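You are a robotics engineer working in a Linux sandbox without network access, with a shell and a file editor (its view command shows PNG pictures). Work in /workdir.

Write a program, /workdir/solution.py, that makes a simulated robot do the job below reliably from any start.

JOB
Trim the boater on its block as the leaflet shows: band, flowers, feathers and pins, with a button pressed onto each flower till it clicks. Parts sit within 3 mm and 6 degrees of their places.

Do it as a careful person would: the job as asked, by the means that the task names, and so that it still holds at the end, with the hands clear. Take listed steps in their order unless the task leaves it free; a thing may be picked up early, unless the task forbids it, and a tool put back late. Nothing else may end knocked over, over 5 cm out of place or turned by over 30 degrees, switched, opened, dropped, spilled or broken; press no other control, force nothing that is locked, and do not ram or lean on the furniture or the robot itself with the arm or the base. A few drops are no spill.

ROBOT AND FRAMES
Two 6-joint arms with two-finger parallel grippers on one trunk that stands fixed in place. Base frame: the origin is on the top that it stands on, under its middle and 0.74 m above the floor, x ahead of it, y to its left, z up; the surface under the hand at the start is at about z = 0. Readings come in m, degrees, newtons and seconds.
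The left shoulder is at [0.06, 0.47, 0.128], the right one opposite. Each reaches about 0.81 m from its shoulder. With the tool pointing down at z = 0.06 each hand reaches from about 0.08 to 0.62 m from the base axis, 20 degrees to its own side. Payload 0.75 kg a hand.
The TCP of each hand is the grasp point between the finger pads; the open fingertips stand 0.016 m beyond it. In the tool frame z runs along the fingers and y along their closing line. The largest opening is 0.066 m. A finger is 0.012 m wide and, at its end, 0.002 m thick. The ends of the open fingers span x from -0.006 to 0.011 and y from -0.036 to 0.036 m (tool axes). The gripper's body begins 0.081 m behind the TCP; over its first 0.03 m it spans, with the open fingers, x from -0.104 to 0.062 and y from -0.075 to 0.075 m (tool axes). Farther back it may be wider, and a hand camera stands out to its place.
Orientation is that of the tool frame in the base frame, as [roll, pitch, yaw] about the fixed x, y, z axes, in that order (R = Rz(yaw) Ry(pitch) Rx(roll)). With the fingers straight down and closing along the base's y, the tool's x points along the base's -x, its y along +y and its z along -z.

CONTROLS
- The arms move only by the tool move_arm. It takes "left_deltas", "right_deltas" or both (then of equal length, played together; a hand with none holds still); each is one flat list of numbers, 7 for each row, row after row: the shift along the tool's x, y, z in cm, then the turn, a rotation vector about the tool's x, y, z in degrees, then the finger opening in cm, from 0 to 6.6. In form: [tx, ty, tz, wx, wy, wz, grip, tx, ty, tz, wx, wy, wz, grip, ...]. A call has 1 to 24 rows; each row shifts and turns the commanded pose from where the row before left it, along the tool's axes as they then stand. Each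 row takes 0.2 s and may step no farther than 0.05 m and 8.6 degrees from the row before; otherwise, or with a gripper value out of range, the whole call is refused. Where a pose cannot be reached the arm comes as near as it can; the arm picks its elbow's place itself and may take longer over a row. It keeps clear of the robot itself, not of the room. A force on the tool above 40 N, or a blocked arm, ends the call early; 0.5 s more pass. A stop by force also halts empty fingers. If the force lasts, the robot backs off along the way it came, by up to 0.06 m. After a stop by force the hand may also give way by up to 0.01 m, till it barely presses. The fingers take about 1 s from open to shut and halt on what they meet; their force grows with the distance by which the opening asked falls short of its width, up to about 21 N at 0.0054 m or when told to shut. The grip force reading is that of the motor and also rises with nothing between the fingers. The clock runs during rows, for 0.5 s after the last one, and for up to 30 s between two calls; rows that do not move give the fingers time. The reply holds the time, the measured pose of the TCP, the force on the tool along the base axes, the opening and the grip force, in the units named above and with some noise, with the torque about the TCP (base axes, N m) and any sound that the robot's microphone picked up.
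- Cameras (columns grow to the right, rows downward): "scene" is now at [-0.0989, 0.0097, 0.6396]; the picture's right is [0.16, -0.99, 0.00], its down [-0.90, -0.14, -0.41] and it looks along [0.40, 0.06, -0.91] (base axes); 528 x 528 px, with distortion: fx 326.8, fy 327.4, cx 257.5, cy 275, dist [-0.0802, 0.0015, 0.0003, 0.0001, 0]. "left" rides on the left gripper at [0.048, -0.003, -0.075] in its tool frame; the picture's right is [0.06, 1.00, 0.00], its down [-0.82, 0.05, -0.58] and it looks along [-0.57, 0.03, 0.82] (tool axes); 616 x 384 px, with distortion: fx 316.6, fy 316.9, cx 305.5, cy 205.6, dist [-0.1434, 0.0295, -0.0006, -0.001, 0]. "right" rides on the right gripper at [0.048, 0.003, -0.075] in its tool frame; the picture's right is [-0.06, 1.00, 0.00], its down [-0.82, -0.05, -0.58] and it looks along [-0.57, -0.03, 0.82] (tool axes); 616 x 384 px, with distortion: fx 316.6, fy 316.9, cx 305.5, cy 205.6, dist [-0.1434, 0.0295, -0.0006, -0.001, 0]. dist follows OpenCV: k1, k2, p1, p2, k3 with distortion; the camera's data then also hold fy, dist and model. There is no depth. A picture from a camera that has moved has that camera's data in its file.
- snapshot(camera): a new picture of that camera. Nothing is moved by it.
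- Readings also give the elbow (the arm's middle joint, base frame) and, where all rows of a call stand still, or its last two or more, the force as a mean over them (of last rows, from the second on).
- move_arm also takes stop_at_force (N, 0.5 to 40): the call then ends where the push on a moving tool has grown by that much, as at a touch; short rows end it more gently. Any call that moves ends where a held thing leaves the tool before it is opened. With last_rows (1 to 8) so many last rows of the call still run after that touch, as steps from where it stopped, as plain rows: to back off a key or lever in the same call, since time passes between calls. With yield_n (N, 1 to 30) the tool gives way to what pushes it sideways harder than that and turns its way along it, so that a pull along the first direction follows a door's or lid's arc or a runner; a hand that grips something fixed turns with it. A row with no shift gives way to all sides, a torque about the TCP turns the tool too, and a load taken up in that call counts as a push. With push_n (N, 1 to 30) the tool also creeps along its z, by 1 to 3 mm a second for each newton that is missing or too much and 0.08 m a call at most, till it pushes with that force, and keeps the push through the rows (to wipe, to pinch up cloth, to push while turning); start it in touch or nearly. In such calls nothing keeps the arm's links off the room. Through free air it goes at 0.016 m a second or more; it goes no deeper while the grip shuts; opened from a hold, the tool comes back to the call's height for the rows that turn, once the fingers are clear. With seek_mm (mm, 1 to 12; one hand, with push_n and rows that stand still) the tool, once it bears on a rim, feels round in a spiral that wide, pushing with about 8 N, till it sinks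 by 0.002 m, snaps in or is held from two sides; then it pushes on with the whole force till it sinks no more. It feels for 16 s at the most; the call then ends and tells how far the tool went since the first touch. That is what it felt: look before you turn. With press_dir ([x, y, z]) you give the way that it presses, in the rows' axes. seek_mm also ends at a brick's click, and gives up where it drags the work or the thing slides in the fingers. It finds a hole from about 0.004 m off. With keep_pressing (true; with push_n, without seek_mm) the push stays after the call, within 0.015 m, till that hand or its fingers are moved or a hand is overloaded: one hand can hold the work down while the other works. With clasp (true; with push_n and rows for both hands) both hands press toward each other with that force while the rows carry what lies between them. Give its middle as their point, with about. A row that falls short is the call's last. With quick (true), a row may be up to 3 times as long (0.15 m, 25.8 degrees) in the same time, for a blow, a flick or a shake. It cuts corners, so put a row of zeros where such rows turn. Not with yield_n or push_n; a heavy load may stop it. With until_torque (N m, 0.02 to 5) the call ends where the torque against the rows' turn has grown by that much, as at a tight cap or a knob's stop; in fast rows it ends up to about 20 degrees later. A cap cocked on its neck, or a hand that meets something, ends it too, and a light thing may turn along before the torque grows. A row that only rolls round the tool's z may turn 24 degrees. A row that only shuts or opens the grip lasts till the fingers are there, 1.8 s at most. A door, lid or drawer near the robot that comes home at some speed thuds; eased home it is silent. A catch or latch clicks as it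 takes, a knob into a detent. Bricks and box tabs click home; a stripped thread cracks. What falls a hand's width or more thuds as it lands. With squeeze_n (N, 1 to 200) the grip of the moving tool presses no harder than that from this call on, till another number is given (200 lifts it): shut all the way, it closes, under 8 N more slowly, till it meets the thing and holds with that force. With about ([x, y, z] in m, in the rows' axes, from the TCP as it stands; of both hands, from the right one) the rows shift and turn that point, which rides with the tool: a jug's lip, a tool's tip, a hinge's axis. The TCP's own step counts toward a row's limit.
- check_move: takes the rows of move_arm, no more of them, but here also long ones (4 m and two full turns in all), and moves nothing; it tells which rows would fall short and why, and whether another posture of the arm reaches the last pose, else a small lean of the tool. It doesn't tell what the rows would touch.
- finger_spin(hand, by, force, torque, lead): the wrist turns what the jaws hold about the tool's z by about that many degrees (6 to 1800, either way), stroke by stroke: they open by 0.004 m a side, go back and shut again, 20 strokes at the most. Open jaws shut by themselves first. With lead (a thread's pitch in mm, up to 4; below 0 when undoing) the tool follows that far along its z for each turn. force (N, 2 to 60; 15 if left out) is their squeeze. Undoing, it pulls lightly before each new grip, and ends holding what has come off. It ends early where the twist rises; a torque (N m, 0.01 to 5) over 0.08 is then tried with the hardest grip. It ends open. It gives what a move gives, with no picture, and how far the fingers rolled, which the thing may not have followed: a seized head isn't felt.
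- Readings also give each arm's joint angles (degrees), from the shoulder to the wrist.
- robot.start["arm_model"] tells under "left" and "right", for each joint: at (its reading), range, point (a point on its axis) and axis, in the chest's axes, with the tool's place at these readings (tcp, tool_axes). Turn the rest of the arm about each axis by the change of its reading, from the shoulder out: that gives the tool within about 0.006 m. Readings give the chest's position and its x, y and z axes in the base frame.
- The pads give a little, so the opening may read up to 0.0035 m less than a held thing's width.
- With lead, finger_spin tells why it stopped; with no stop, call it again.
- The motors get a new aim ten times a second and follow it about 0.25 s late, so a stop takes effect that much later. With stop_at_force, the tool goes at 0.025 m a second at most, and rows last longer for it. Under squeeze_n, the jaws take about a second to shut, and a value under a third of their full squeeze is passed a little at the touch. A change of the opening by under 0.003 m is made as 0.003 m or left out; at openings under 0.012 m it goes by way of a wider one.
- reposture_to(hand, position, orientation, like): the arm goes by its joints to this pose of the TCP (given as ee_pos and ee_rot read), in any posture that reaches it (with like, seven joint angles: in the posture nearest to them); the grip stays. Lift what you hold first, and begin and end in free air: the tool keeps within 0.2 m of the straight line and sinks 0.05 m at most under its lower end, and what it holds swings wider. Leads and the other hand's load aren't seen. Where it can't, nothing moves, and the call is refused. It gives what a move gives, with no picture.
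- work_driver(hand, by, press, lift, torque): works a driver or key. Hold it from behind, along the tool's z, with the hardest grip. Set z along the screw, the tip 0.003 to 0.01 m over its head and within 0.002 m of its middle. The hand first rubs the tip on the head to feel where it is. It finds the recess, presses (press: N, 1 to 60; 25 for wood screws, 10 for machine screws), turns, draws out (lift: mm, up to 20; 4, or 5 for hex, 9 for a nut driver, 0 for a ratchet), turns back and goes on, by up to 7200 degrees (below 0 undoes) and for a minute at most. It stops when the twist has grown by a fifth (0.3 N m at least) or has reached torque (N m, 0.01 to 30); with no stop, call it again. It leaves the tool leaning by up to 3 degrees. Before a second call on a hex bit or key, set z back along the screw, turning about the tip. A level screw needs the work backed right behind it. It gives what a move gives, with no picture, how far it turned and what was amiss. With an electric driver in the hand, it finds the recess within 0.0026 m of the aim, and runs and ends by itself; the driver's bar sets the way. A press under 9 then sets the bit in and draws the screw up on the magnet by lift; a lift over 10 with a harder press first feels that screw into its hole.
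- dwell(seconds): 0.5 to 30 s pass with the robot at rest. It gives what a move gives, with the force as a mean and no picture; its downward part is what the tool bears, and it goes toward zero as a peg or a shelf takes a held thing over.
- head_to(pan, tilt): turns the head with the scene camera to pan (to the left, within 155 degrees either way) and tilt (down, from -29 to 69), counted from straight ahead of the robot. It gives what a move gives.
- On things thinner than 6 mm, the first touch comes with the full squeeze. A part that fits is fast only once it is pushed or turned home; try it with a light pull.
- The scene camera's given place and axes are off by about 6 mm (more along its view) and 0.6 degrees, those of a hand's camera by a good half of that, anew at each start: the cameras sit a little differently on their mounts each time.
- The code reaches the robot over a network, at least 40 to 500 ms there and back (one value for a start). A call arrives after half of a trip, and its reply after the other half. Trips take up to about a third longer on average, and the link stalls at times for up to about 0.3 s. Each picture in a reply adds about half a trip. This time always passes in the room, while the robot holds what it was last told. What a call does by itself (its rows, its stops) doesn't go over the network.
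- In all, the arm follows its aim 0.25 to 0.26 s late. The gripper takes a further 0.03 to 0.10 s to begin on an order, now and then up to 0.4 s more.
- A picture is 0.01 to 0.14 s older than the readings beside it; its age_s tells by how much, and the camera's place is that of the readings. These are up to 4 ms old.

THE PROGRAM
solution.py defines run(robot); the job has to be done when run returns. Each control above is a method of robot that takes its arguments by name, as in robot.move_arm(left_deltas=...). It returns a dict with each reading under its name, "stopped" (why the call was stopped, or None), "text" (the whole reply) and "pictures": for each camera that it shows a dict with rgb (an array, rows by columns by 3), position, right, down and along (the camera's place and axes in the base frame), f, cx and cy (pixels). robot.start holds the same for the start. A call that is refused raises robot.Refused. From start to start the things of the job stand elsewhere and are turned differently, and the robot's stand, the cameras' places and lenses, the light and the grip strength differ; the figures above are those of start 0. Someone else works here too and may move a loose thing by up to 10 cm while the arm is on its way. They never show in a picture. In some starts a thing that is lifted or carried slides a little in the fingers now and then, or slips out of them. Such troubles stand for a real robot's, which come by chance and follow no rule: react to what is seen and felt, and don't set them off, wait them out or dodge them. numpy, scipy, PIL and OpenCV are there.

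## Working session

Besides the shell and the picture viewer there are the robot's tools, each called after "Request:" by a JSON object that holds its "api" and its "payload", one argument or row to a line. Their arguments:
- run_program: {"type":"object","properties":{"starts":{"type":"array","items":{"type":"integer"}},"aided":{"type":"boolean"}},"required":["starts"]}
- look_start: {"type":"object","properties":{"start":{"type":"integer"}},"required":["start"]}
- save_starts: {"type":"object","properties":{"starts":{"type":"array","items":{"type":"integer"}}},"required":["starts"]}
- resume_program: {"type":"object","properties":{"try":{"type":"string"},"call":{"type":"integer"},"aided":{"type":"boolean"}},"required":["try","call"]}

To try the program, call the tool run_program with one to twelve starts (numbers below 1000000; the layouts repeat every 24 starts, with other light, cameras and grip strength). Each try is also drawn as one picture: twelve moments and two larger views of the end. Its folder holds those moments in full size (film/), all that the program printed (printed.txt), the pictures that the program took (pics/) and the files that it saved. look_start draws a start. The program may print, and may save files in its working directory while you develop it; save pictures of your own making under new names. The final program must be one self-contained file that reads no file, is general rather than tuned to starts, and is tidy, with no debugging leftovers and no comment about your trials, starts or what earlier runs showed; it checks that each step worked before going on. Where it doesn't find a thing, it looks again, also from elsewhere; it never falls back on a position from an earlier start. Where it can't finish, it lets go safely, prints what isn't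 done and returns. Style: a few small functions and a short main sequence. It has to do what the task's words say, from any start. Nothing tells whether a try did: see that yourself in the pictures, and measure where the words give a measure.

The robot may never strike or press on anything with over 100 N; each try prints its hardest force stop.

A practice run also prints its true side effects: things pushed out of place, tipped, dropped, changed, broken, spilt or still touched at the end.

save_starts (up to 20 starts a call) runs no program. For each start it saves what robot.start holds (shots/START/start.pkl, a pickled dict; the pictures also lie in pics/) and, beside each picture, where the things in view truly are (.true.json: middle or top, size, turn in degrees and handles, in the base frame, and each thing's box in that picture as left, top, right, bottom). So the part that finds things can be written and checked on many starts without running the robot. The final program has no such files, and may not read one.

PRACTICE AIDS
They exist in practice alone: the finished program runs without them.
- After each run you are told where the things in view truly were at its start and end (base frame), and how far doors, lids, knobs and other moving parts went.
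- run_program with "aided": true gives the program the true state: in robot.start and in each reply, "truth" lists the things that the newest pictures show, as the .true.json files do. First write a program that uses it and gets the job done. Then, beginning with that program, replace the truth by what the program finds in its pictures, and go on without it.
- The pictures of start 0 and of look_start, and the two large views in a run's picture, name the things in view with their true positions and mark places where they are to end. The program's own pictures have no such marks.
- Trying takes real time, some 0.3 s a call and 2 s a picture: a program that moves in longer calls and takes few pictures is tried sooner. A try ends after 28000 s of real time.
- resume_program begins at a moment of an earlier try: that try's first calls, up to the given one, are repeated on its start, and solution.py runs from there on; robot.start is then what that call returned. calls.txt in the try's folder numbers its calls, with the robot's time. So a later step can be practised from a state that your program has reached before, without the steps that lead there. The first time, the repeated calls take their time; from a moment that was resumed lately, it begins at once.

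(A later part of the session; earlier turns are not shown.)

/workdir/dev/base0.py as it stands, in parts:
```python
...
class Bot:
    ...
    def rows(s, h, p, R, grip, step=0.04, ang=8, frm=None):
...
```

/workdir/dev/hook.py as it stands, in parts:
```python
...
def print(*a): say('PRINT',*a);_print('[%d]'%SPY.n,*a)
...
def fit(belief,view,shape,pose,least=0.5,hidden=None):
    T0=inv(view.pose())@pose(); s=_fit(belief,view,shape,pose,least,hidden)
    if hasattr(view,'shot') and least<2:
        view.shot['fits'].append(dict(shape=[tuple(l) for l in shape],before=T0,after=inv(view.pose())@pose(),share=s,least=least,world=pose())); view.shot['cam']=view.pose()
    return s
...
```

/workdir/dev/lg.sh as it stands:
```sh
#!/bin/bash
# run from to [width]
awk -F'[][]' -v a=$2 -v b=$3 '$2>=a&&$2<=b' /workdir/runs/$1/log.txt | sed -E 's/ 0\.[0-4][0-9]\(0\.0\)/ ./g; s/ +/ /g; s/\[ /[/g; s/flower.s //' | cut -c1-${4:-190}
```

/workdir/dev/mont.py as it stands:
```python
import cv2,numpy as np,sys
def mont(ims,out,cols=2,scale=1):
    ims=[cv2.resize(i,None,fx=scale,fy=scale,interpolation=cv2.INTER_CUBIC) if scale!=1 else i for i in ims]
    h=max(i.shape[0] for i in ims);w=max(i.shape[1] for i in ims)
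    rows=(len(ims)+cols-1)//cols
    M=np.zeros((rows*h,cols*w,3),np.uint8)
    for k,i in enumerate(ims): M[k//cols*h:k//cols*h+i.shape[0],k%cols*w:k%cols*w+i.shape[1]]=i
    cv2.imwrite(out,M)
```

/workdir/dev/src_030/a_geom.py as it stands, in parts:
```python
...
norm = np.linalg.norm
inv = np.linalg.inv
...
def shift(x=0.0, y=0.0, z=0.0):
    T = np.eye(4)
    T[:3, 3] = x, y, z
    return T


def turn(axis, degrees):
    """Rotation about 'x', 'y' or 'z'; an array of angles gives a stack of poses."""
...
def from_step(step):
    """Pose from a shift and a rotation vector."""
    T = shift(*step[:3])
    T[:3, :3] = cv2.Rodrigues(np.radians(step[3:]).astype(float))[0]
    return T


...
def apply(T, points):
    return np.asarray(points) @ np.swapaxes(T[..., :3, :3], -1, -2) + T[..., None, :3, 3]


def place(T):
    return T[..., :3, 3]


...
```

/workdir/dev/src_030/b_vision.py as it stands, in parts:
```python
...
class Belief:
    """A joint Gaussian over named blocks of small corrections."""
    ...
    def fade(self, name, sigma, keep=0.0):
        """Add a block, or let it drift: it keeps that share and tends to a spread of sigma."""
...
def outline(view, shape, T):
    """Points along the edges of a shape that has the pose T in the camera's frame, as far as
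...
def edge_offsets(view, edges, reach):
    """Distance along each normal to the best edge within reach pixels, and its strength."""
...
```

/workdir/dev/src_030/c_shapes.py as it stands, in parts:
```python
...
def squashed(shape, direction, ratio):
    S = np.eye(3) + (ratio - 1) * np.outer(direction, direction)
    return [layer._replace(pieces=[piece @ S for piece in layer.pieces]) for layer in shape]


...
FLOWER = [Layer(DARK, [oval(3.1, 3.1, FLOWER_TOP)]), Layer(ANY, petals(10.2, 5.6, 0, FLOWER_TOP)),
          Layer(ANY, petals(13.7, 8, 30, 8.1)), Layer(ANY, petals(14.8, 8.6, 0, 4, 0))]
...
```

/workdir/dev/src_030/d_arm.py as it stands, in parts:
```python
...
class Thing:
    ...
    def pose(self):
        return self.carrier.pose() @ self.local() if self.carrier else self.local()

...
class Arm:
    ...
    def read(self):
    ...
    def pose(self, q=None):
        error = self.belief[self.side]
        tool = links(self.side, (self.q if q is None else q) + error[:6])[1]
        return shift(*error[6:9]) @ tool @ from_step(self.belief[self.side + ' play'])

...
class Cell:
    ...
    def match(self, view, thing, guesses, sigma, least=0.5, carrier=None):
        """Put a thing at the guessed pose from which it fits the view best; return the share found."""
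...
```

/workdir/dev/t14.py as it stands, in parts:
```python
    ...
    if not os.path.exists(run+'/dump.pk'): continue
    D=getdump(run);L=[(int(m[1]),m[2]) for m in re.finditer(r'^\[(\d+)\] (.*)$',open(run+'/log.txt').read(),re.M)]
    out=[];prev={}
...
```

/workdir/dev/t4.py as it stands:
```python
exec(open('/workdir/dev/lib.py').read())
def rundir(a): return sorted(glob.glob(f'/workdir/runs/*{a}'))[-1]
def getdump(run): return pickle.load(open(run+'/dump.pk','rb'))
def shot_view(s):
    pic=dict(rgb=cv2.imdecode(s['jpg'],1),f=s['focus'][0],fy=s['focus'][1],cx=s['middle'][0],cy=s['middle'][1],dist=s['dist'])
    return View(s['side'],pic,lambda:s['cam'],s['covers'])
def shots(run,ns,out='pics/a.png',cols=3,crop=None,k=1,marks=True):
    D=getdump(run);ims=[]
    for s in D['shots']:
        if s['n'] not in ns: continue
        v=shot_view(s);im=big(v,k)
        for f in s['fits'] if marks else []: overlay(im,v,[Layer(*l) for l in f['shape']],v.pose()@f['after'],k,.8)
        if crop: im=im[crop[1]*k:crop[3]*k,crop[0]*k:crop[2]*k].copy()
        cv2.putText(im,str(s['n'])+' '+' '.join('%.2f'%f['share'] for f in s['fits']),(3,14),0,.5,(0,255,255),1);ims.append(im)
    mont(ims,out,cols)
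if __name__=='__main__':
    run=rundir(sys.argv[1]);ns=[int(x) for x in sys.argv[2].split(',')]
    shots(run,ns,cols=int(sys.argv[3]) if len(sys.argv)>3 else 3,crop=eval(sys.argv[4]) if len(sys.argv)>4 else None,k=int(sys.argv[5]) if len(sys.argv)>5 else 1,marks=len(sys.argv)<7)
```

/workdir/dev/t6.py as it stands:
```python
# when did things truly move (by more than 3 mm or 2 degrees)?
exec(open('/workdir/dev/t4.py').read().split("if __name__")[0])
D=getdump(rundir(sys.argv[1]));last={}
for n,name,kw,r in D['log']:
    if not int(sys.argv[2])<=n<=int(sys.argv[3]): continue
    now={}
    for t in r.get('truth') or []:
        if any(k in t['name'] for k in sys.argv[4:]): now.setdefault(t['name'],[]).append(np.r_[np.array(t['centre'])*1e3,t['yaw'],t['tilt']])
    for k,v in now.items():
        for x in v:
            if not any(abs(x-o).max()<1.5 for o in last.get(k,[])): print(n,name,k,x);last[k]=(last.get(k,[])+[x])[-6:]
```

View /workdir/pics/a.png

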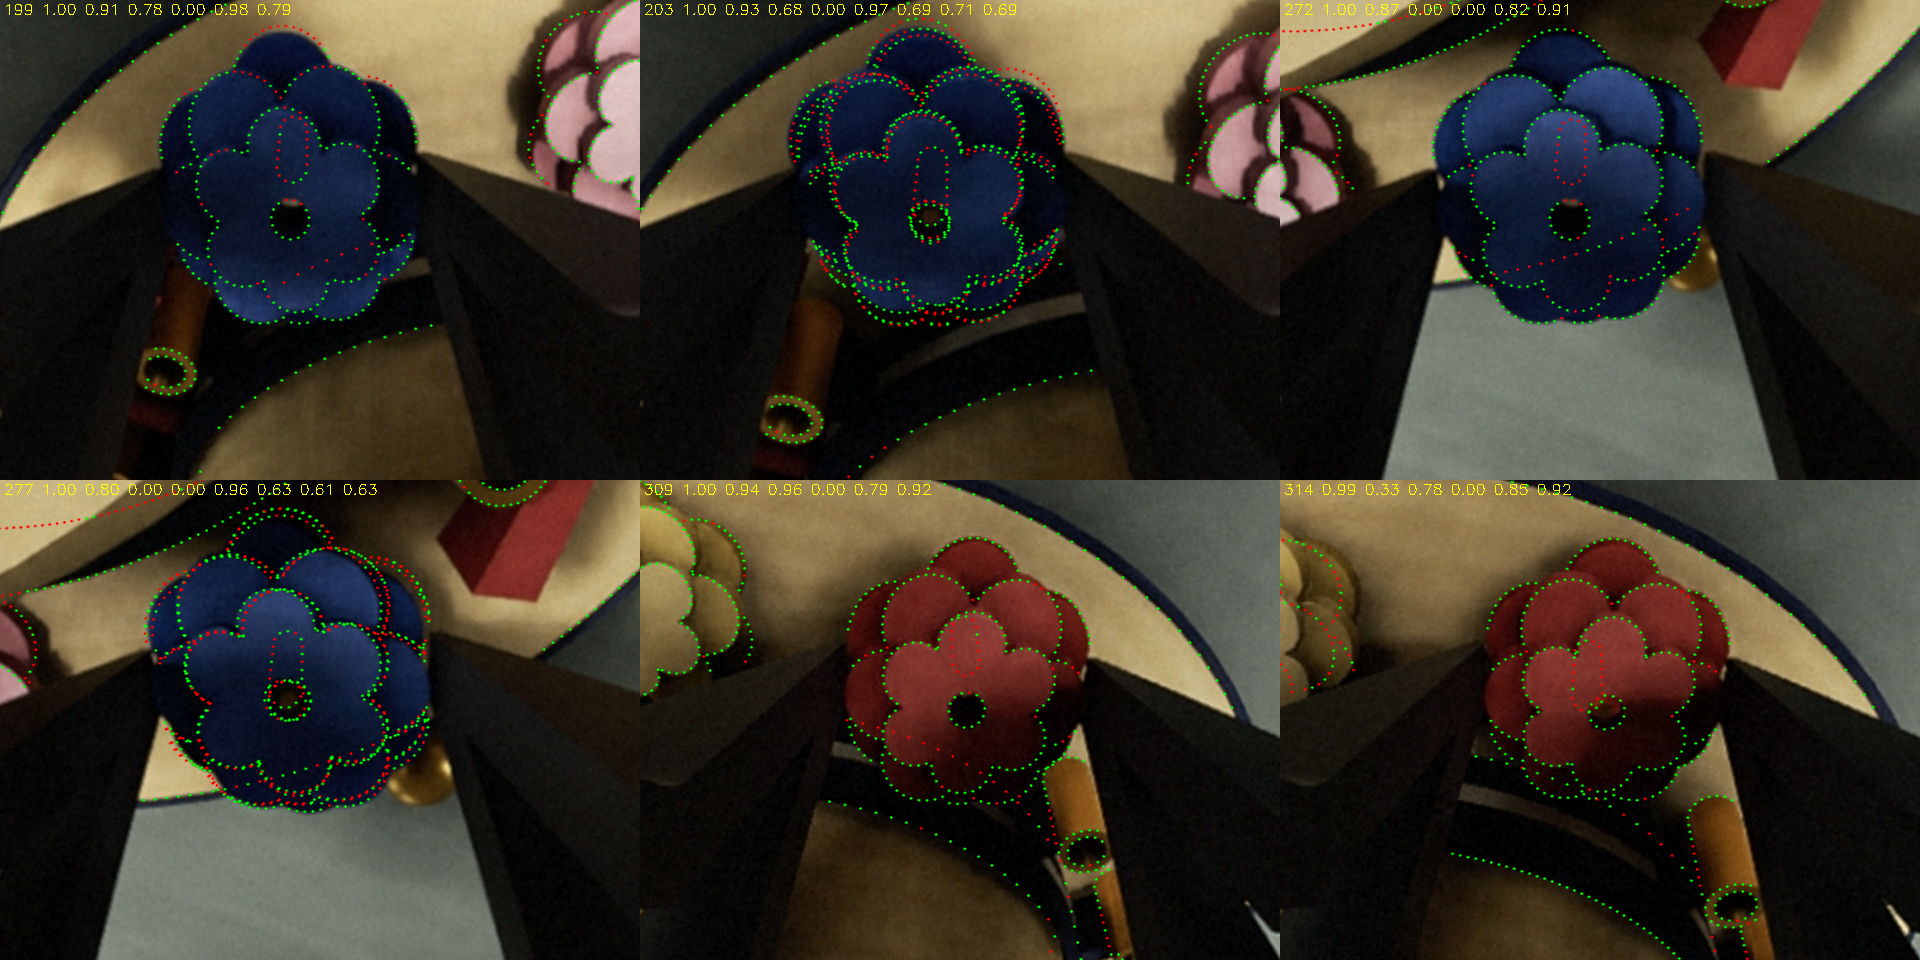

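```bash
cd /workdir && cat dev/t9.py; python3 dev/t9.py 031_start118 0 215 | cut -c1-190
```

```text
# the hat's believed pose and the fits, shot by shot
exec(open('/workdir/dev/t4.py').read().split("if __name__")[0])
D=getdump(rundir(sys.argv[1]));a,b=int(sys.argv[2]),int(sys.argv[3]);hats={};h=None
for n,_,_,r in D['log']:
    h=([t for t in r.get('truth') or [] if 'boater' in t['name']] or [h])[0];hats[n]=h
for s in D['shots']:
    if a<=s['n']<=b and s['fits']:
        H=s['fits'][0]['world']
        print(s['n'],s['side'][0],place(H),'%.1f'%heading(H),hats[s['n']]['centre'],hats[s['n']]['yaw'],' | '.join('%.2f %.1f r%.1f %s'%(f['share'],norm(place(f['after']-f['before'])),to_step(inv(f['before'])@f['after'])[5],place(inv(H)@f['world'])) for f in s['fits']))
4 s [297.2 -30.9  -0. ] -0.6 [0.292, -0.03, 0.055] -90.0 1.00 0.5 r-0.7 [-0.  0.  0.] | 0.56 4.3 r2.3 [ 89.7 292.3  -0.1] | 0.95 5.3 r0.7 [ 162.3 -157.5    0. ] | 0.94 1.9 r1.2 [331.8 292.9 
6 r [ 241.4 -121.6  217.8] -120.2 [0.292, -0.03, 0.055] -90.0 0.75 4.0 r-0.0 [0. 0. 0.] | 0.81 22.3 r-2.3 [-47.7   1.4 237.7]
8 r [206.7 -30.1 193.6] -179.7 [0.292, -0.03, 0.055] -90.0 0.99 1.1 r-0.1 [ 0.  0. -0.] | 1.00 4.3 r-2.5 [-34.7   1.3 210. ]
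10 r [ 313.9 -140.1  153.9] -79.9 [0.292, -0.03, 0.055] -90.0 0.93 0.1 r-0.0 [ 0.  0. -0.] | 1.00 3.8 r-1.3 [-20.8  -1.3 189.1]
14 l [243.   62.8 220.4] 120.2 [0.292, -0.03, 0.055] -90.0 1.00 5.6 r0.5 [-0.  0.  0.] | 0.99 17.3 r0.7 [-46.5  -3.1 240.2]
16 l [208.1 -30.5 195.1] 179.8 [0.292, -0.03, 0.055] -90.0 0.99 0.1 r0.0 [0. 0. 0.] | 1.00 1.7 r-0.3 [-32.8   0.  211. ]
18 l [312.2  82.2 153.6] 80.3 [0.292, -0.03, 0.055] -90.0 0.99 0.0 r0.0 [0. 0. 0.] | 1.00 1.6 r0.3 [-22.7   3.5 189.4]
20 s [294.8 -29.7   0. ] -0.4 [0.292, -0.03, 0.055] -90.0 1.00 0.3 r-0.0 [-0. -0.  0.] | 0.52 4.5 r-2.8 [ 91.1 291.9  -0.1] | 0.93 3.9 r-0.0 [-151.6  264.3   -0.1] | 0.57 0.3 r0.5 [-186.4  -
23 l [294.5 -29.7   0. ] -0.3 [0.292, -0.03, 0.055] -90.0 1.00 1.0 r-0.0 [0. 0. 0.] | 0.96 1.5 r-0.4 [-151.5  264.3   -0.2]
25 l [294.5 -29.7   0.1] -0.4 [0.292, -0.03, 0.055] -90.0 0.00 0.0 r0.0 [ 0. -0.  0.] | 0.95 0.3 r0.0 [-151.7  264.2   -0.6]
33 l [294.4 -29.7   0.1] -0.4 [0.292, -0.03, 0.055] -90.0 1.00 0.2 r-0.0 [ 0. -0.  0.] | 0.97 0.5 r0.3 [-151.2  263.8   71.9]
37 l [294.7 -29.7   0.1] -0.3 [0.292, -0.03, 0.055] -90.0 1.00 0.7 r0.1 [0. 0. 0.] | 0.98 0.2 r0.1 [ -0.6   1.1 122. ]
41 l [294.7 -29.7   0.1] -0.3 [0.292, -0.03, 0.055] -90.0 1.00 0.1 r-0.1 [0. 0. 0.] | 0.98 0.2 r0.1 [-1.3  0.5 99.2]
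45 l [294.7 -29.7   0.1] -0.3 [0.292, -0.03, 0.055] -90.0 1.00 0.2 r-0.0 [-0.  0.  0.] | 0.98 0.2 r0.1 [ 0.3 -0.4 92.9]
54 l [294.5 -30.2   0.1] -0.3 [0.292, -0.03, 0.055] -90.0 1.00 0.6 r-0.0 [0. 0. 0.] | 0.99 0.9 r0.1 [ 1.1 -0.2 48. ]
58 l [294.4 -29.8   0. ] -0.4 [0.292, -0.03, 0.055] -90.0 1.00 0.4 r-0.1 [0. 0. 0.] | 0.99 0.6 r0.1 [-0.6 -0.6 34.8]
61 l [294.6 -30.    0. ] -0.4 [0.292, -0.03, 0.055] -90.0 1.00 0.2 r0.0 [ 0. -0. -0.] | 0.97 0.5 r0.1 [ 0.3 -0.3 28. ]
66 l [294.6 -29.8   0. ] -0.3 [0.292, -0.03, 0.055] -90.0 1.00 0.4 r0.1 [-0.  0. -0.] | 0.98 1.1 r-0.3 [ 0.5 -0.2 24.2]
70 l [294.2 -29.9  -0. ] -0.3 [0.292, -0.03, 0.055] -90.0 1.00 1.3 r-0.0 [0. 0. 0.] | 0.00 0.0 r0.0 [ 0.5 -0.2 24.2] | 1.00 0.9 r-13.1 [-185.8  -48.8   -0. ] | 1.00 1.3 r0.0 [-241.4 -113.   
72 l [293.6 -30.2  -0. ] -0.3 [0.292, -0.03, 0.055] -90.0 0.00 0.0 r0.0 [ 0. -0. -0.] | 0.00 0.0 r0.0 [ 0.5 -0.2 24.2] | 0.98 0.7 r0.0 [-185.9  -48.9    0.2]
84 l [293.5 -30.2  -0.1] -0.3 [0.292, -0.03, 0.055] -90.0 0.00 0.0 r0.0 [-0. -0. -0.] | 0.00 0.0 r0.0 [ 0.6 -0.2 24.2] | 0.96 0.3 r0.9 [-184.   -48.2   60.5]
89 l [293.7 -30.   -0.1] -0.4 [0.292, -0.03, 0.055] -90.0 1.00 0.3 r-0.1 [0. 0. 0.] | 0.91 0.4 r0.2 [ 0.8  0.1 24.3] | 0.87 0.1 r0.1 [-58.8  89.   77.5]
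94 l [293.6 -30.   -0.1] -0.4 [0.292, -0.03, 0.055] -90.0 1.00 0.3 r0.0 [0. 0. 0.] | 0.96 0.1 r-0.0 [ 0.8  0.1 24.4] | 0.92 0.1 r0.3 [-60.6  88.8  54.9]
97 l [293.7 -30.   -0.1] -0.4 [0.292, -0.03, 0.055] -90.0 1.00 0.2 r0.0 [ 0. -0.  0.] | 0.92 0.2 r0.0 [ 0.9  0.1 24.5] | 0.91 0.1 r0.2 [-60.4  88.1  48.5]
101 l [293.2 -30.1  -0.2] -0.4 [0.292, -0.03, 0.055] -90.0 1.00 0.6 r-0.1 [ 0. -0. -0.] | 0.95 0.1 r0.0 [ 1.   0.1 24.6] | 0.91 0.1 r0.3 [-60.2  88.3  35.2]
105 l [293.4 -29.6  -0.1] -0.2 [0.292, -0.03, 0.055] -90.0 1.00 0.7 r0.2 [-0.  0.  0.] | 0.89 0.3 r0.1 [ 1.2 -0.1 24.6] | 0.97 1.7 r12.4 [-59.6  88.6  26.2]
109 r [294.  -29.5  -0.1] -0.4 [0.292, -0.03, 0.055] -90.0 1.00 1.5 r-0.0 [0. 0. 0.] | 0.00 0.0 r0.0 [-60.1  88.5  25.9] | 0.00 0.0 r0.0 [ 1.1  0.  24.6] | 0.98 3.3 r-15.2 [  82.2 -134.4    
111 r [294.1 -30.2  -0.2] -0.4 [0.292, -0.03, 0.055] -90.0 1.00 0.5 r-0.0 [ 0. -0.  0.] | 0.00 0.0 r0.0 [-60.1  88.5  25.9] | 0.00 0.0 r0.0 [ 1.1  0.1 24.6] | 0.97 0.4 r-0.0 [  82.2 -134.3  
120 r [294.1 -30.3  -0.3] -0.5 [0.292, -0.03, 0.055] -90.0 1.00 0.2 r-0.0 [ 0. -0.  0.] | 0.00 0.0 r0.0 [-60.2  88.5  25.9] | 0.00 0.0 r0.0 [ 1.1  0.1 24.6] | 0.93 1.1 r-0.1 [  80.8 -133.9  
124 r [294.  -29.8  -0.3] -0.4 [0.292, -0.03, 0.055] -90.0 1.00 1.0 r0.0 [0. 0. 0.] | 0.95 0.6 r0.2 [-60.7  88.3  25.8] | 0.94 0.5 r-0.2 [ 1.5 -0.1 24.6] | 0.93 0.3 r-0.1 [-94.7  33.5  76.9]
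129 r [294.  -29.8  -0.3] -0.2 [0.292, -0.03, 0.055] -90.0 1.00 0.3 r0.0 [0. 0. 0.] | 0.95 0.2 r0.0 [-60.4  88.5  25.8] | 0.84 0.2 r-0.2 [ 1.4  0.  24.5] | 0.92 0.3 r-0.1 [-95.7  33.5  55. ]
133 r [294.  -29.8  -0.3] -0.2 [0.292, -0.03, 0.055] -90.0 1.00 0.1 r-0.0 [ 0. -0. -0.] | 0.95 0.1 r-0.0 [-60.4  88.6  25.9] | 0.89 0.1 r-0.1 [ 1.4  0.1 24.4] | 0.93 0.3 r-0.1 [-95.5  34.4  
138 r [294.7 -30.3  -0.3] 0.2 [0.293, -0.031, 0.055] -90.0 0.98 0.9 r0.4 [-0. -0.  0.] | 0.93 0.2 r-0.1 [-60.5  88.7  25.9] | 0.97 0.2 r0.0 [ 1.1  0.1 24.4] | 0.92 0.3 r-0.0 [-96.   35.3  32
142 r [294.6 -30.7  -0.3] 0.1 [0.293, -0.031, 0.055] -90.0 1.00 0.6 r-0.0 [0. 0. 0.] | 0.96 0.3 r-0.2 [-60.1  88.8  25.9] | 1.00 1.1 r0.0 [ 1.6  0.3 23.9] | 0.95 0.9 r-0.2 [-95.4  35.   25.9
144 r [294.7 -30.7  -0.3] -0.1 [0.293, -0.031, 0.055] -90.0 1.00 0.7 r-0.0 [0. 0. 0.] | 0.00 0.0 r-0.0 [-95.6  34.6  25.8] | 0.00 0.0 r-0.0 [-60.4  88.6  25.9] | 0.00 0.0 r0.0 [ 1.6  0.3 23.
146 r [294.9 -30.8  -0.4] -0.1 [0.293, -0.031, 0.055] -90.0 0.00 0.0 r-0.0 [0. 0. 0.] | 0.00 0.0 r0.0 [-95.6  34.6  25.8] | 0.00 0.0 r0.0 [-60.4  88.6  25.9] | 0.00 0.0 r-0.0 [ 1.6  0.3 24. 
154 r [294.9 -30.9  -0.4] -0.1 [0.293, -0.031, 0.055] -90.0 1.00 0.1 r-0.0 [0. 0. 0.] | 0.00 0.0 r-0.0 [-95.6  34.6  25.8] | 0.00 0.0 r0.0 [-60.4  88.6  25.9] | 0.00 0.0 r0.0 [ 1.6  0.3 24. 
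156 r [295.1 -30.5  -0.4] -0.2 [0.293, -0.031, 0.055] -90.0 1.00 0.5 r-0.1 [ 0. -0. -0.] | 0.84 0.9 r0.1 [-95.7  34.3  25.2] | 0.00 0.0 r-0.0 [-60.7  88.5  25.7] | 0.00 0.0 r0.0 [ 1.6  0.3 2
161 r [295.1 -30.5  -0.5] -0.1 [0.293, -0.031, 0.055] -90.0 1.00 0.2 r-0.0 [0. 0. 0.] | 0.68 0.2 r0.1 [-95.8  34.5  25.4] | 0.00 0.0 r0.0 [-60.5  88.6  25.8] | 0.96 0.5 r-0.0 [ 1.7  0.8 23.9
164 r [295.1 -30.5  -0.5] -0.0 [0.293, -0.031, 0.055] -90.0 1.00 0.0 r0.0 [0. 0. 0.] | 0.70 0.1 r0.0 [-95.8  34.5  25.4] | 0.00 0.0 r0.0 [-60.5  88.6  25.9] | 1.00 0.1 r-0.0 [ 1.6  0.8 24. ]
168 r [295.5 -30.4  -0.5] -0.1 [0.293, -0.03, 0.055] -90.0 1.00 0.4 r-0.1 [-0.  0. -0.] | 0.00 0.0 r-0.0 [-95.8  34.5  25.4] | 0.00 0.0 r0.0 [-60.5  88.6  25.9] | 0.98 0.4 r-0.0 [ 1.5  0.4 2
172 r [295.2 -30.2  -0.5] -0.0 [0.293, -0.03, 0.055] -90.0 1.00 0.4 r0.2 [-0.  0.  0.] | 0.83 0.4 r0.1 [-95.8  34.2  25.2] | 0.00 0.0 r0.0 [-60.7  88.5  25.8] | 1.00 0.3 r0.0 [ 1.5  0.6 23.9
176 r [295.4 -30.3  -0.5] 0.1 [0.293, -0.03, 0.055] -90.0 1.00 0.8 r-0.0 [ 0.  0. -0.] | 0.00 0.0 r0.0 [-95.8  34.4  25.3] | 0.00 0.0 r0.0 [-60.6  88.6  25.9] | 0.00 0.0 r-0.0 [-95.6 -34.   
178 r [295.5 -30.4  -0.6] 0.1 [0.293, -0.03, 0.055] -90.0 0.00 0.0 r0.0 [ 0.  0. -0.] | 0.00 0.0 r0.0 [-95.8  34.4  25.3] | 0.00 0.0 r-0.0 [-95.6 -34.   26.3] | 0.00 0.0 r-0.0 [-60.6  88.6  
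187 r [295.5 -30.4  -0.6] 0.1 [0.293, -0.03, 0.055] -90.0 1.00 0.4 r-0.0 [-0.  0.  0.] | 0.00 0.0 r0.0 [-95.8  34.4  25.3] | 0.00 0.0 r0.0 [-95.6 -34.   26.3] | 0.00 0.0 r0.0 [-60.6  88.6  2
189 r [295.3 -30.4  -0.6] 0.1 [0.293, -0.03, 0.055] -90.0 0.98 0.2 r0.0 [ 0. -0.  0.] | 0.93 0.4 r0.1 [-95.6 -34.4  26.1] | 0.82 0.2 r-0.0 [-95.9  34.1  25.3] | 0.00 0.0 r-0.0 [-60.8  88.3  
194 r [295.4 -30.4  -0.5] 0.2 [0.293, -0.03, 0.055] -90.0 1.00 0.2 r-0.0 [ 0.  0. -0.] | 0.93 0.1 r0.0 [-95.7 -34.1  26. ] | 0.90 0.1 r0.0 [-95.8  34.3  25.3] | 0.00 0.0 r0.0 [-60.7  88.5  2
199 r [295.5 -30.4  -0.5] 0.2 [0.293, -0.03, 0.055] -90.0 1.00 0.1 r-0.0 [-0. -0.  0.] | 0.91 0.1 r-0.0 [-95.7 -34.   26. ] | 0.78 0.0 r0.1 [-95.8  34.4  25.3] | 0.00 0.0 r0.0 [-60.6  88.5  
203 r [295.6 -30.2  -0.5] 0.3 [0.293, -0.03, 0.055] -89.0 1.00 0.3 r-0.0 [-0. -0.  0.] | 0.93 0.4 r0.1 [-95.5 -34.3  26.2] | 0.68 0.1 r0.0 [-95.7  34.3  25.4] | 0.00 0.0 r0.0 [-60.6  88.5  2
205 r [295.5 -30.3  -0.5] 0.4 [0.292, -0.031, 0.055] -89.0 0.98 0.6 r0.0 [ 0. -0.  0.] | 0.92 0.9 r0.3 [-95.5 -34.5  26.2] | 0.87 0.4 r0.1 [-96.   33.9  25.6] | 0.00 0.0 r-0.0 [-61.1  88.2  
208 r [295.4 -30.3  -0.5] 0.7 [0.292, -0.031, 0.055] -89.0 1.00 0.2 r-0.0 [0. 0. 0.] | 0.92 0.3 r0.1 [-95.6 -34.1  26.1] | 0.90 0.1 r0.0 [-95.7  34.3  25.4] | 0.00 0.0 r-0.0 [-60.6  88.5  26
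210 r [295.4 -30.2  -0.5] 0.7 [0.292, -0.031, 0.055] -89.0 1.00 0.2 r0.0 [ 0.  0. -0.] | 0.92 0.1 r0.0 [-95.6 -34.1  26.1] | 0.83 0.1 r0.0 [-95.7  34.4  25.4] | 0.00 0.0 r0.0 [-60.6  88.5  2
```

```bash
cd /workdir && cat > dev/t15.py <<'P'
# error of a held part against its seat at the last look above the entry: along the sight, across it, height
exec(open('/workdir/dev/t4.py').read().split("if __name__")[0])
import re
np.set_printoptions(precision=1,suppress=True,linewidth=220)
kind=sys.argv[2];rows=[]
MIDZ={'flower':5.5,'button':7}[kind];ENT={'flower':44.3,'button':44.3}[kind]
for run in sorted(sum([glob.glob('/workdir/runs/'+r+'_start*') for r in sys.argv[1].split(',')],[])):
    D=getdump(run);hats={};h=None
    for n,_,_,r in D['log']:
        h=([t for t in r.get('truth') or [] if 'boater' in t['name']] or [h])[0];hats[n]=h
    S={s['n']:s for s in D['shots']};closed=None;first=True
    for l in open(run+'/log.txt'):
        l=re.sub(r'\[ +','[',l);nums=lambda s:np.array(s.split(),float)
        m=re.match(r'\[(\d+)\]\s+closed (\S+) \[(.*)\]',l)
        if m: closed=nums(m[3]);first=True
        m=re.match(r'\[(\d+)\]\s+hold .* %s \[(.*?)\] yaw (\S+) tilt (\S+) TRUE \[(.*?)\] (\S+) (\S+) \| in hand \[(.*?)\] w(\S+)'%kind,l)
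        if m and first and ENT<nums(m[2])[2]<ENT+6:
            first=False;n=int(m[1]);s=S[n];H=s['fits'][0]['world'];Ht=shift(*np.array(hats[n]['centre'][:2])*1e3)@turn('z',hats[n]['yaw']+90)
            b=nums(m[2])+(0,0,MIDZ);t=nums(m[5])
            if norm(b-t)>15 or norm((b-place(H))[:2])>125: continue
            e=H[:3,:3]@(apply(inv(H),[b])[0]-apply(inv(Ht),[t])[0]);u=s['cam'][:2,2]/norm(s['cam'][:2,2])
            d=nums(m[8])-closed
            rows.append((e[:2]@u,u[0]*e[1]-u[1]*e[0],e[2],d[2],closed[2],float(m[9])))
R=np.array(rows);print(len(R),'along, across, z, dz seen, z at closing, width\nmean',R.mean(0),'sd',R.std(0));np.set_printoptions(precision=2);print(np.corrcoef(R.T)[:3])
print('slope along~dz',np.polyfit(R[:,3],R[:,0],1),'z~dz',np.polyfit(R[:,3],R[:,2],1),'worst',np.sort(np.hypot(R[:,0],R[:,1]))[-6:])
P
python3 dev/t15.py 030,031 flower; python3 dev/t15.py 030 button;python3 dev/t15.py 031 button
```

```text
80 along, across, z, dz seen, z at closing, width
mean [-0.7 -0.1  1.3 -0.1  0.9 39.8] sd [0.7 0.8 1.1 1.1 0.8 1.5]
[[ 1.   -0.15 -0.59 -0.5   0.17  0.56]
 [-0.15  1.    0.06  0.13 -0.02 -0.12]
 [-0.59  0.06  1.    0.58 -0.04 -0.61]]
slope along~dz [-0.34 -0.75] z~dz [0.56 1.35] worst [2.03 2.04 2.15 2.22 2.66 2.81]
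29 along, across, z, dz seen, z at closing, width
mean [-0.1 -0.1  0.9 -0.1  0.4 16.6] sd [0.9 0.8 0.8 0.6 0.6 0.3]
[[ 1.   -0.4  -0.43 -0.42  0.16 -0.1 ]
 [-0.4   1.    0.07  0.16 -0.2  -0.17]
 [-0.43  0.07  1.    0.64  0.16 -0.15]]
slope along~dz [-0.65 -0.15] z~dz [0.96 0.93] worst [1.52 1.53 1.79 1.81 1.83 3.05]
37 along, across, z, dz seen, z at closing, width
mean [ 0.2  0.3  1.2  0.   0.4 16.6] sd [1.  0.8 0.9 0.3 0.6 0.3]
[[ 1.   -0.28 -0.12  0.65 -0.07  0.02]
 [-0.28  1.    0.12 -0.27  0.29 -0.16]
 [-0.12  0.12  1.    0.05  0.19 -0.21]]
slope along~dz [2.47 0.09] z~dz [0.18 1.17] worst [1.85 1.89 1.92 2.07 2.42 2.51]
```

```bash
cd /workdir && cat dev/lib.py | head -30; cat > dev/t16.py <<'P'
# how a held flower is squashed
exec(open('/workdir/dev/t4.py').read().split("if __name__")[0])
import re
np.set_printoptions(precision=2,suppress=True,linewidth=220)
rows=[]
for run in sorted(glob.glob('/workdir/runs/031_start*')):
    D=getdump(run);S={s['n']:s for s in D['shots']};first=False
    for l in open(run+'/log.txt'):
        if ' closed ' in l: first=True
        m=re.match(r'\[(\d+)\]\s+hold .* flower \[(.*?)\] yaw .* w(\S+)',l)
        if m and first and 70<float(m[2].split()[2])<90:
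            first=False;s=S[int(m[1])];v=shot_view(s);w=float(m[3]);T0=s['cam']@s['fits'][-1]['after']
            tool=s['cam']@inv(shift(48,0,-74.7)@turn('z',90)@turn('x',-35.1));d=(inv(tool)@T0)[1,:3];res=[]
            for ratio in np.arange(0.8,1.01,0.02):
                B=Belief();B.fade('p',(2,2,2,3,3,3));P=lambda:T0@from_step(B['p'])
                sh=squashed(FLOWER,d,ratio);fit(B,v,sh,P,0.3);e=outline(v,sh,inv(v.pose())@P());mi,st=edge_offsets(v,e,2.5)
                res.append((np.mean((st>0.05)*np.exp(-(mi/0.7)**2)),ratio,norm(place(inv(v.pose())@P()))-norm(place(inv(v.pose())@T0))))
            rows.append((w,w/44.7,*max(res)))
R=np.array(sorted(rows));print(R[::2]);print(np.polyfit(R[:,0],R[:,3]*44.7,1))
P
timeout 550 python3 dev/t16.py
```

```text
import sys,glob,pickle,json,time,os
sys.path.append('/workdir/dev')
from mont import mont
for f in sorted(glob.glob('/workdir/src/[a-z]_*.py')): exec(compile(open(f).read(),f,'exec'))
np.set_printoptions(precision=1,suppress=True,linewidth=200)
def big(view,s=1): return cv2.resize(view.rgb[:,:,::-1].astype(np.uint8),None,fx=s,fy=s,interpolation=cv2.INTER_CUBIC)
def dots(im,uv,col=(0,0,255),s=1,r=1):
    for u,v in np.reshape(uv,(-1,2)):
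        if abs(u)<5000 and abs(v)<5000: cv2.circle(im,(int(((u+.5)*s-.5)*16),int(((v+.5)*s-.5)*16)),int(r*16),col,-1,cv2.LINE_AA,4)
def overlay(im,view,shape,T,s=1,r=1):
    e=outline(view,shape,inv(view.pose())@T)
    if len(e.points)==0: return
    m,st=edge_offsets(view,e,2);ok=(st>.05)&(abs(m)<1.2);uv=view.pixels(e.points)
    dots(im,uv[ok],(0,255,0),s,r);dots(im,uv[~ok],(0,0,255),s,r)
def given(p):
    T=shift(*np.multiply(p['position'],1e3));T[:3,:3]=np.transpose([p['right'],p['down'],p['along']]);return T
def gview(p,cam='scene'):
    T=given(p);return View(cam,p,lambda:T)
def truth_of(layout):
    T={}
    for f in glob.glob(f'/workdir/shots/{layout%24}/pics/*.true.json'):
        for t in json.load(open(f))['things']: T[(t['name'],tuple(t['centre']))]=t
    return [dict(t,p=np.array(t['centre'])*1e3) for t in T.values()]
def collected():
    return {int(f.split('start')[1].split('/')[0]):pickle.load(open(f,'rb')) for f in sorted(glob.glob('/workdir/runs/016*/views.pk'))}
[[37.1   0.83  0.69  0.84  0.36]
 [37.5   0.84  0.74  0.86  0.81]
 [38.6   0.86  0.56  0.88  1.09]
 [38.9   0.87  0.56  0.9   1.74]
 [38.9   0.87  0.7   0.9   1.44]
 [39.1   0.87  0.64  0.86 -0.73]
 [39.4   0.88  0.51  0.9   1.25]
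 [39.6   0.89  0.5   0.88 -0.6 ]
 [39.6   0.89  0.7   0.88 -0.32]
 [39.6   0.89  0.73  0.88 -0.24]
 [39.8   0.89  0.67  0.88 -0.5 ]
 [39.9   0.89  0.52  0.88 -0.65]
 [40.    0.89  0.54  0.88 -0.74]
 [40.    0.89  0.73  0.88 -0.68]
 [40.3   0.9   0.73  0.88 -1.13]
 [40.7   0.91  0.66  0.9  -0.5 ]
 [41.4   0.93  0.47  0.92 -0.32]
 [41.9   0.94  0.58  0.92 -1.41]
 [42.    0.94  0.59  0.94  0.65]
 [42.2   0.94  0.66  0.92 -0.9 ]
 [42.3   0.95  0.75  0.92 -1.32]
 [42.6   0.95  0.74  0.94 -0.62]
 [42.6   0.95  0.78  0.94 -0.72]]
[ 0.61 15.58]
```

```bash
cd /workdir && dev/lg.sh 031_start123 424 432 200 | grep -v "descend" | cut -c1-175;  dev/lg.sh 031_start123 512 600 200 | sed -E 's/ feather//; s/\| in hand/|/' | cut -c1-185; grep -h "band \[" runs/031_start123/log.txt | grep "rest" | cut -c1-220; python3 dev/t6.py 031_start123 60 600 band boater | cut -c1-100
```

```text
[426] rest 0.96(5.7) 0.92(1.0) 0.90(0.6) 0.96(0.3) 0.86(0.2) 0.89(1.1) band [297.4 -29.5 24.3] yaw -89.1 tilt 0.6 TRUE [292. -34. 38.] -90.0 0 off [0.2 0.4 -0.9 -0.1 0.1 -0.1]
[426] inspected band True
[426] GRIP first pin left 0 1.5
[428] PRINT the first pin is not where it was; trying again
[513] first l . . . . . . . 0.66(1.7) green [378.4 345.1 27.9] yaw -100.9 tilt 1.5 TRUE [384. 338. 70.] -92.0 0
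[513] GRIP green left 5 12.8
[515] first l . . . . . . 0.93(0.7) 0.52(5.3) green [379.2 348.3 27.8] yaw -98.6 tilt 0.3 TRUE [384. 338. 70.] -92.0 0
[515] GRIP green left 6 12.8
[517] glance l . . . . . . . green [379.2 348.3 27.8] yaw -98.6 tilt 0.3 TRUE [384. 338. 70.] -92.0 0
[519] PRINT the green is not where it was; trying again
[523] survey hath(293,-26) holh(377,269) eas0(454,-243) eas1(445,-688) eas2(623,270)
[523] GRIP green left 6 14.5
[527] first l . . . . . . . 0.57(3.7) green [378.6 350.4 28.1] yaw -95.3 tilt 0.3 TRUE [384. 338. 70.] -92.0 0
[527] GRIP green left 6 11.6
[529] glance l . . . . . . 0.43(1.4) green [378.2 350.5 28.2] yaw -94.3 tilt 0.6 TRUE [384. 338. 70.] -92.0 0
[537] descend left -1.3 [1.2 -0.6 0.5 0.1 0.7 -0.2] [2.7, -1.5, -1.6]
[538] closed 3.1 [-1. 0.1 1.2 0. 0.6 0. ]
[540] hold l . . . . . . 0.43(1.4) green [375.1 351.8 80.4] yaw -94.3 tilt 1.4 TRUE [378. 339. 122.] -85.0 1 | [-1. 0.1 1.2 0. 0.6 0. ] w3.3
[540] meeting 15 5.9 [150. 0. 170.] 105.00000000000001
[545] hold l . . . . . . 0.43(1.4) green [149.1 2. 167.1] yaw 105.2 tilt 0.4 TRUE [146. 8. 206.] 114.0 1 | [-1. 0.1 1.2 0. 0.6 0. ] w3.1
[548] glance r . . . . . . 0.56(7.7) green [153.8 6.5 167.5] yaw 104.1 tilt 4.2 TRUE [146. 7. 207.] 114.0 1
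[550] glance r . . . . . . 0.55(0.9) green [153.8 6. 167.4] yaw 104.0 tilt 3.9 TRUE [146. 6. 208.] 114.0 1
[554] descend left -2.8 [2.7 0.6 1. -0.4 -0.5 0.2] [-0.2, -1.3, 2.1]
[555] closed 6.8 [0.3 0.3 4.6 -0.2 -0.2 -0. ]
[565] hold r 1.00(2.9) 0.96(0.6) . 0.86(0.5) . 0.85(1.7) 0.71(3.2) green [273.5 -121.7 108. ] yaw -0.6 tilt 2.6 TRUE [275. -119. 149.] 10.0 2 | [0.2 0.2 3.1 -1.4 0.1 -0.1] w6.6
[569] descend left 0.7 [-0.4 -1.4 -0.7 -0. 0.2 0.6] [0.6, -0.8, 4.0]
[570] hold r 1.00(0.6) . 0.89(0.2) 0.82(0.2) . 0.89(0.5) 0.50(0.0) 0.57(0.0) 0.50(2.7) green [277. -121.4 84. ] yaw 3.1 tilt 1.2 TRUE [278. -121. 125.] 10.0 1 | [0.7 -0.1 3.1 -1.8 -1.5
[576] descend left -1.3 [1.4 -2.3 0.2 -1.8 -0.5 3.1] [0.2, 1.6, -1.5]
[577] hold r 1.00(0.1) . 0.84(0.1) 0.86(0.2) . 0.86(0.2) 0.58(0.0) 0.58(0.0) 0.58(1.8) green [277.4 -121.5 74.5] yaw 2.2 tilt 4.8 TRUE [281. -123. 116.] 7.0 6 | [0.8 -0.2 3. -0.8 -0.7 
[581] descend left 1.1 [-0.5 -5.7 -0.9 -3.5 -0.6 6.6] [0.1, 0.5, 2.4]
[582] hold r 0.96(0.2) 0.90(0.7) 0.83(0.5) 0.85(0.4) 0.90(0.1) 0.78(0.8) 0.91(4.6) green [278.8 -122.7 59.8] yaw -1.3 tilt 7.3 TRUE [283. -127. 101.] 6.0 9 | [0.7 0.1 3.1 -0.4 -1.6 4. 
[586] rest 0.98(0.2) . 0.95(0.7) . 0.89(0.3) 0.85(0.7) . green [275.7 -120.8 50.9] yaw -0.4 tilt 4.3 TRUE [302. -133. 84.] -6.0 30 off [0. -0. 0. -4.3 -0. 0. ]
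[586] let go hat [292. -31. 55.] -89.0 0 band [292. -35. 38.] -91.0 0
[591] rest 0.98(0.8) 0.94(1.3) 0.89(0.2) 0.96(0.3) 0.85(0.0) 0.89(0.5) . green [275.1 -121.7 50.6] yaw -0.6 tilt 0.3 TRUE [302. -133. 84.] -6.0 30 off [-0. 0. 0. -0. 0. 0.]
[593] rest 0.97(0.3) 0.95(0.2) 0.87(0.1) 0.92(0.2) 0.82(0.1) 0.94(0.2) . green [275.3 -121.6 50.5] yaw -0.5 tilt 0.3 TRUE [302. -133. 84.] -6.0 30 off [-0. 0. 0. 0. 0. -0.]
[595] rest 0.96(0.4) 0.95(0.6) . . . 0.94(0.3) . green [275. -121.6 50.6] yaw -0.5 tilt 4.2 TRUE [302. -133. 84.] -6.0 30 off [0. -0. 0. -4.3 -0. -0. ]
[595] PRINT the green is not where it was; trying again
[598] survey hath(294,-26) holh(376,270) eas0(455,-243) eas1(445,-688) eas2(623,270) gref?
[600] survey hath(294,-26) holh(377,271) eas0(454,-243) eas1(443,-689) eas2(624,269) gref?
[76]    rest 0.99(0.7) 0.94(1.3) band [294.7 -26.9  23.5] yaw -89.7 tilt 0.4 TRUE [292. -33.  38.] -90.0 0 off [-0.  -0.1 -1.2 -0.1  0.4 -0.2]
[426]    rest 0.96(5.7) 0.92(1.0) 0.90(0.6) 0.96(0.3) 0.86(0.2) 0.89(1.1) band [297.4 -29.5  24.3] yaw -89.1 tilt 0.6 TRUE [292. -34.  38.] -90.0 0 off [ 0.2  0.4 -0.9 -0.1  0.1 -0.1]
60 move_arm navy hat band [293. -33.  79. -90.   1.]
60 move_arm plain boater [292. -30.  55. -90.   0.]
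61 move_arm navy hat band [292. -33.  73. -90.   1.]
62 move_arm navy hat band [292. -33.  67. -90.   1.]
63 move_arm navy hat band [293. -33.  64. -90.   1.]
64 move_arm navy hat band [293. -33.  61. -90.   1.]
66 move_arm navy hat band [292. -33.  56. -90.   1.]
67 move_arm navy hat band [292. -33.  52. -90.   1.]
68 move_arm navy hat band [292. -33.  48. -90.   1.]
70 move_arm navy hat band [292. -33.  44. -90.   1.]
72 move_arm navy hat band [292. -33.  40. -90.   1.]
73 move_arm navy hat band [292. -33.  38. -90.   0.]
579 move_arm navy hat band [292. -35.  38. -91.   0.]
```

```bash
cd /workdir && python3 dev/t4.py 031_start123 513,515,527,548,565,570,577,582,586 3 None 1
```

```text
(no output)
```

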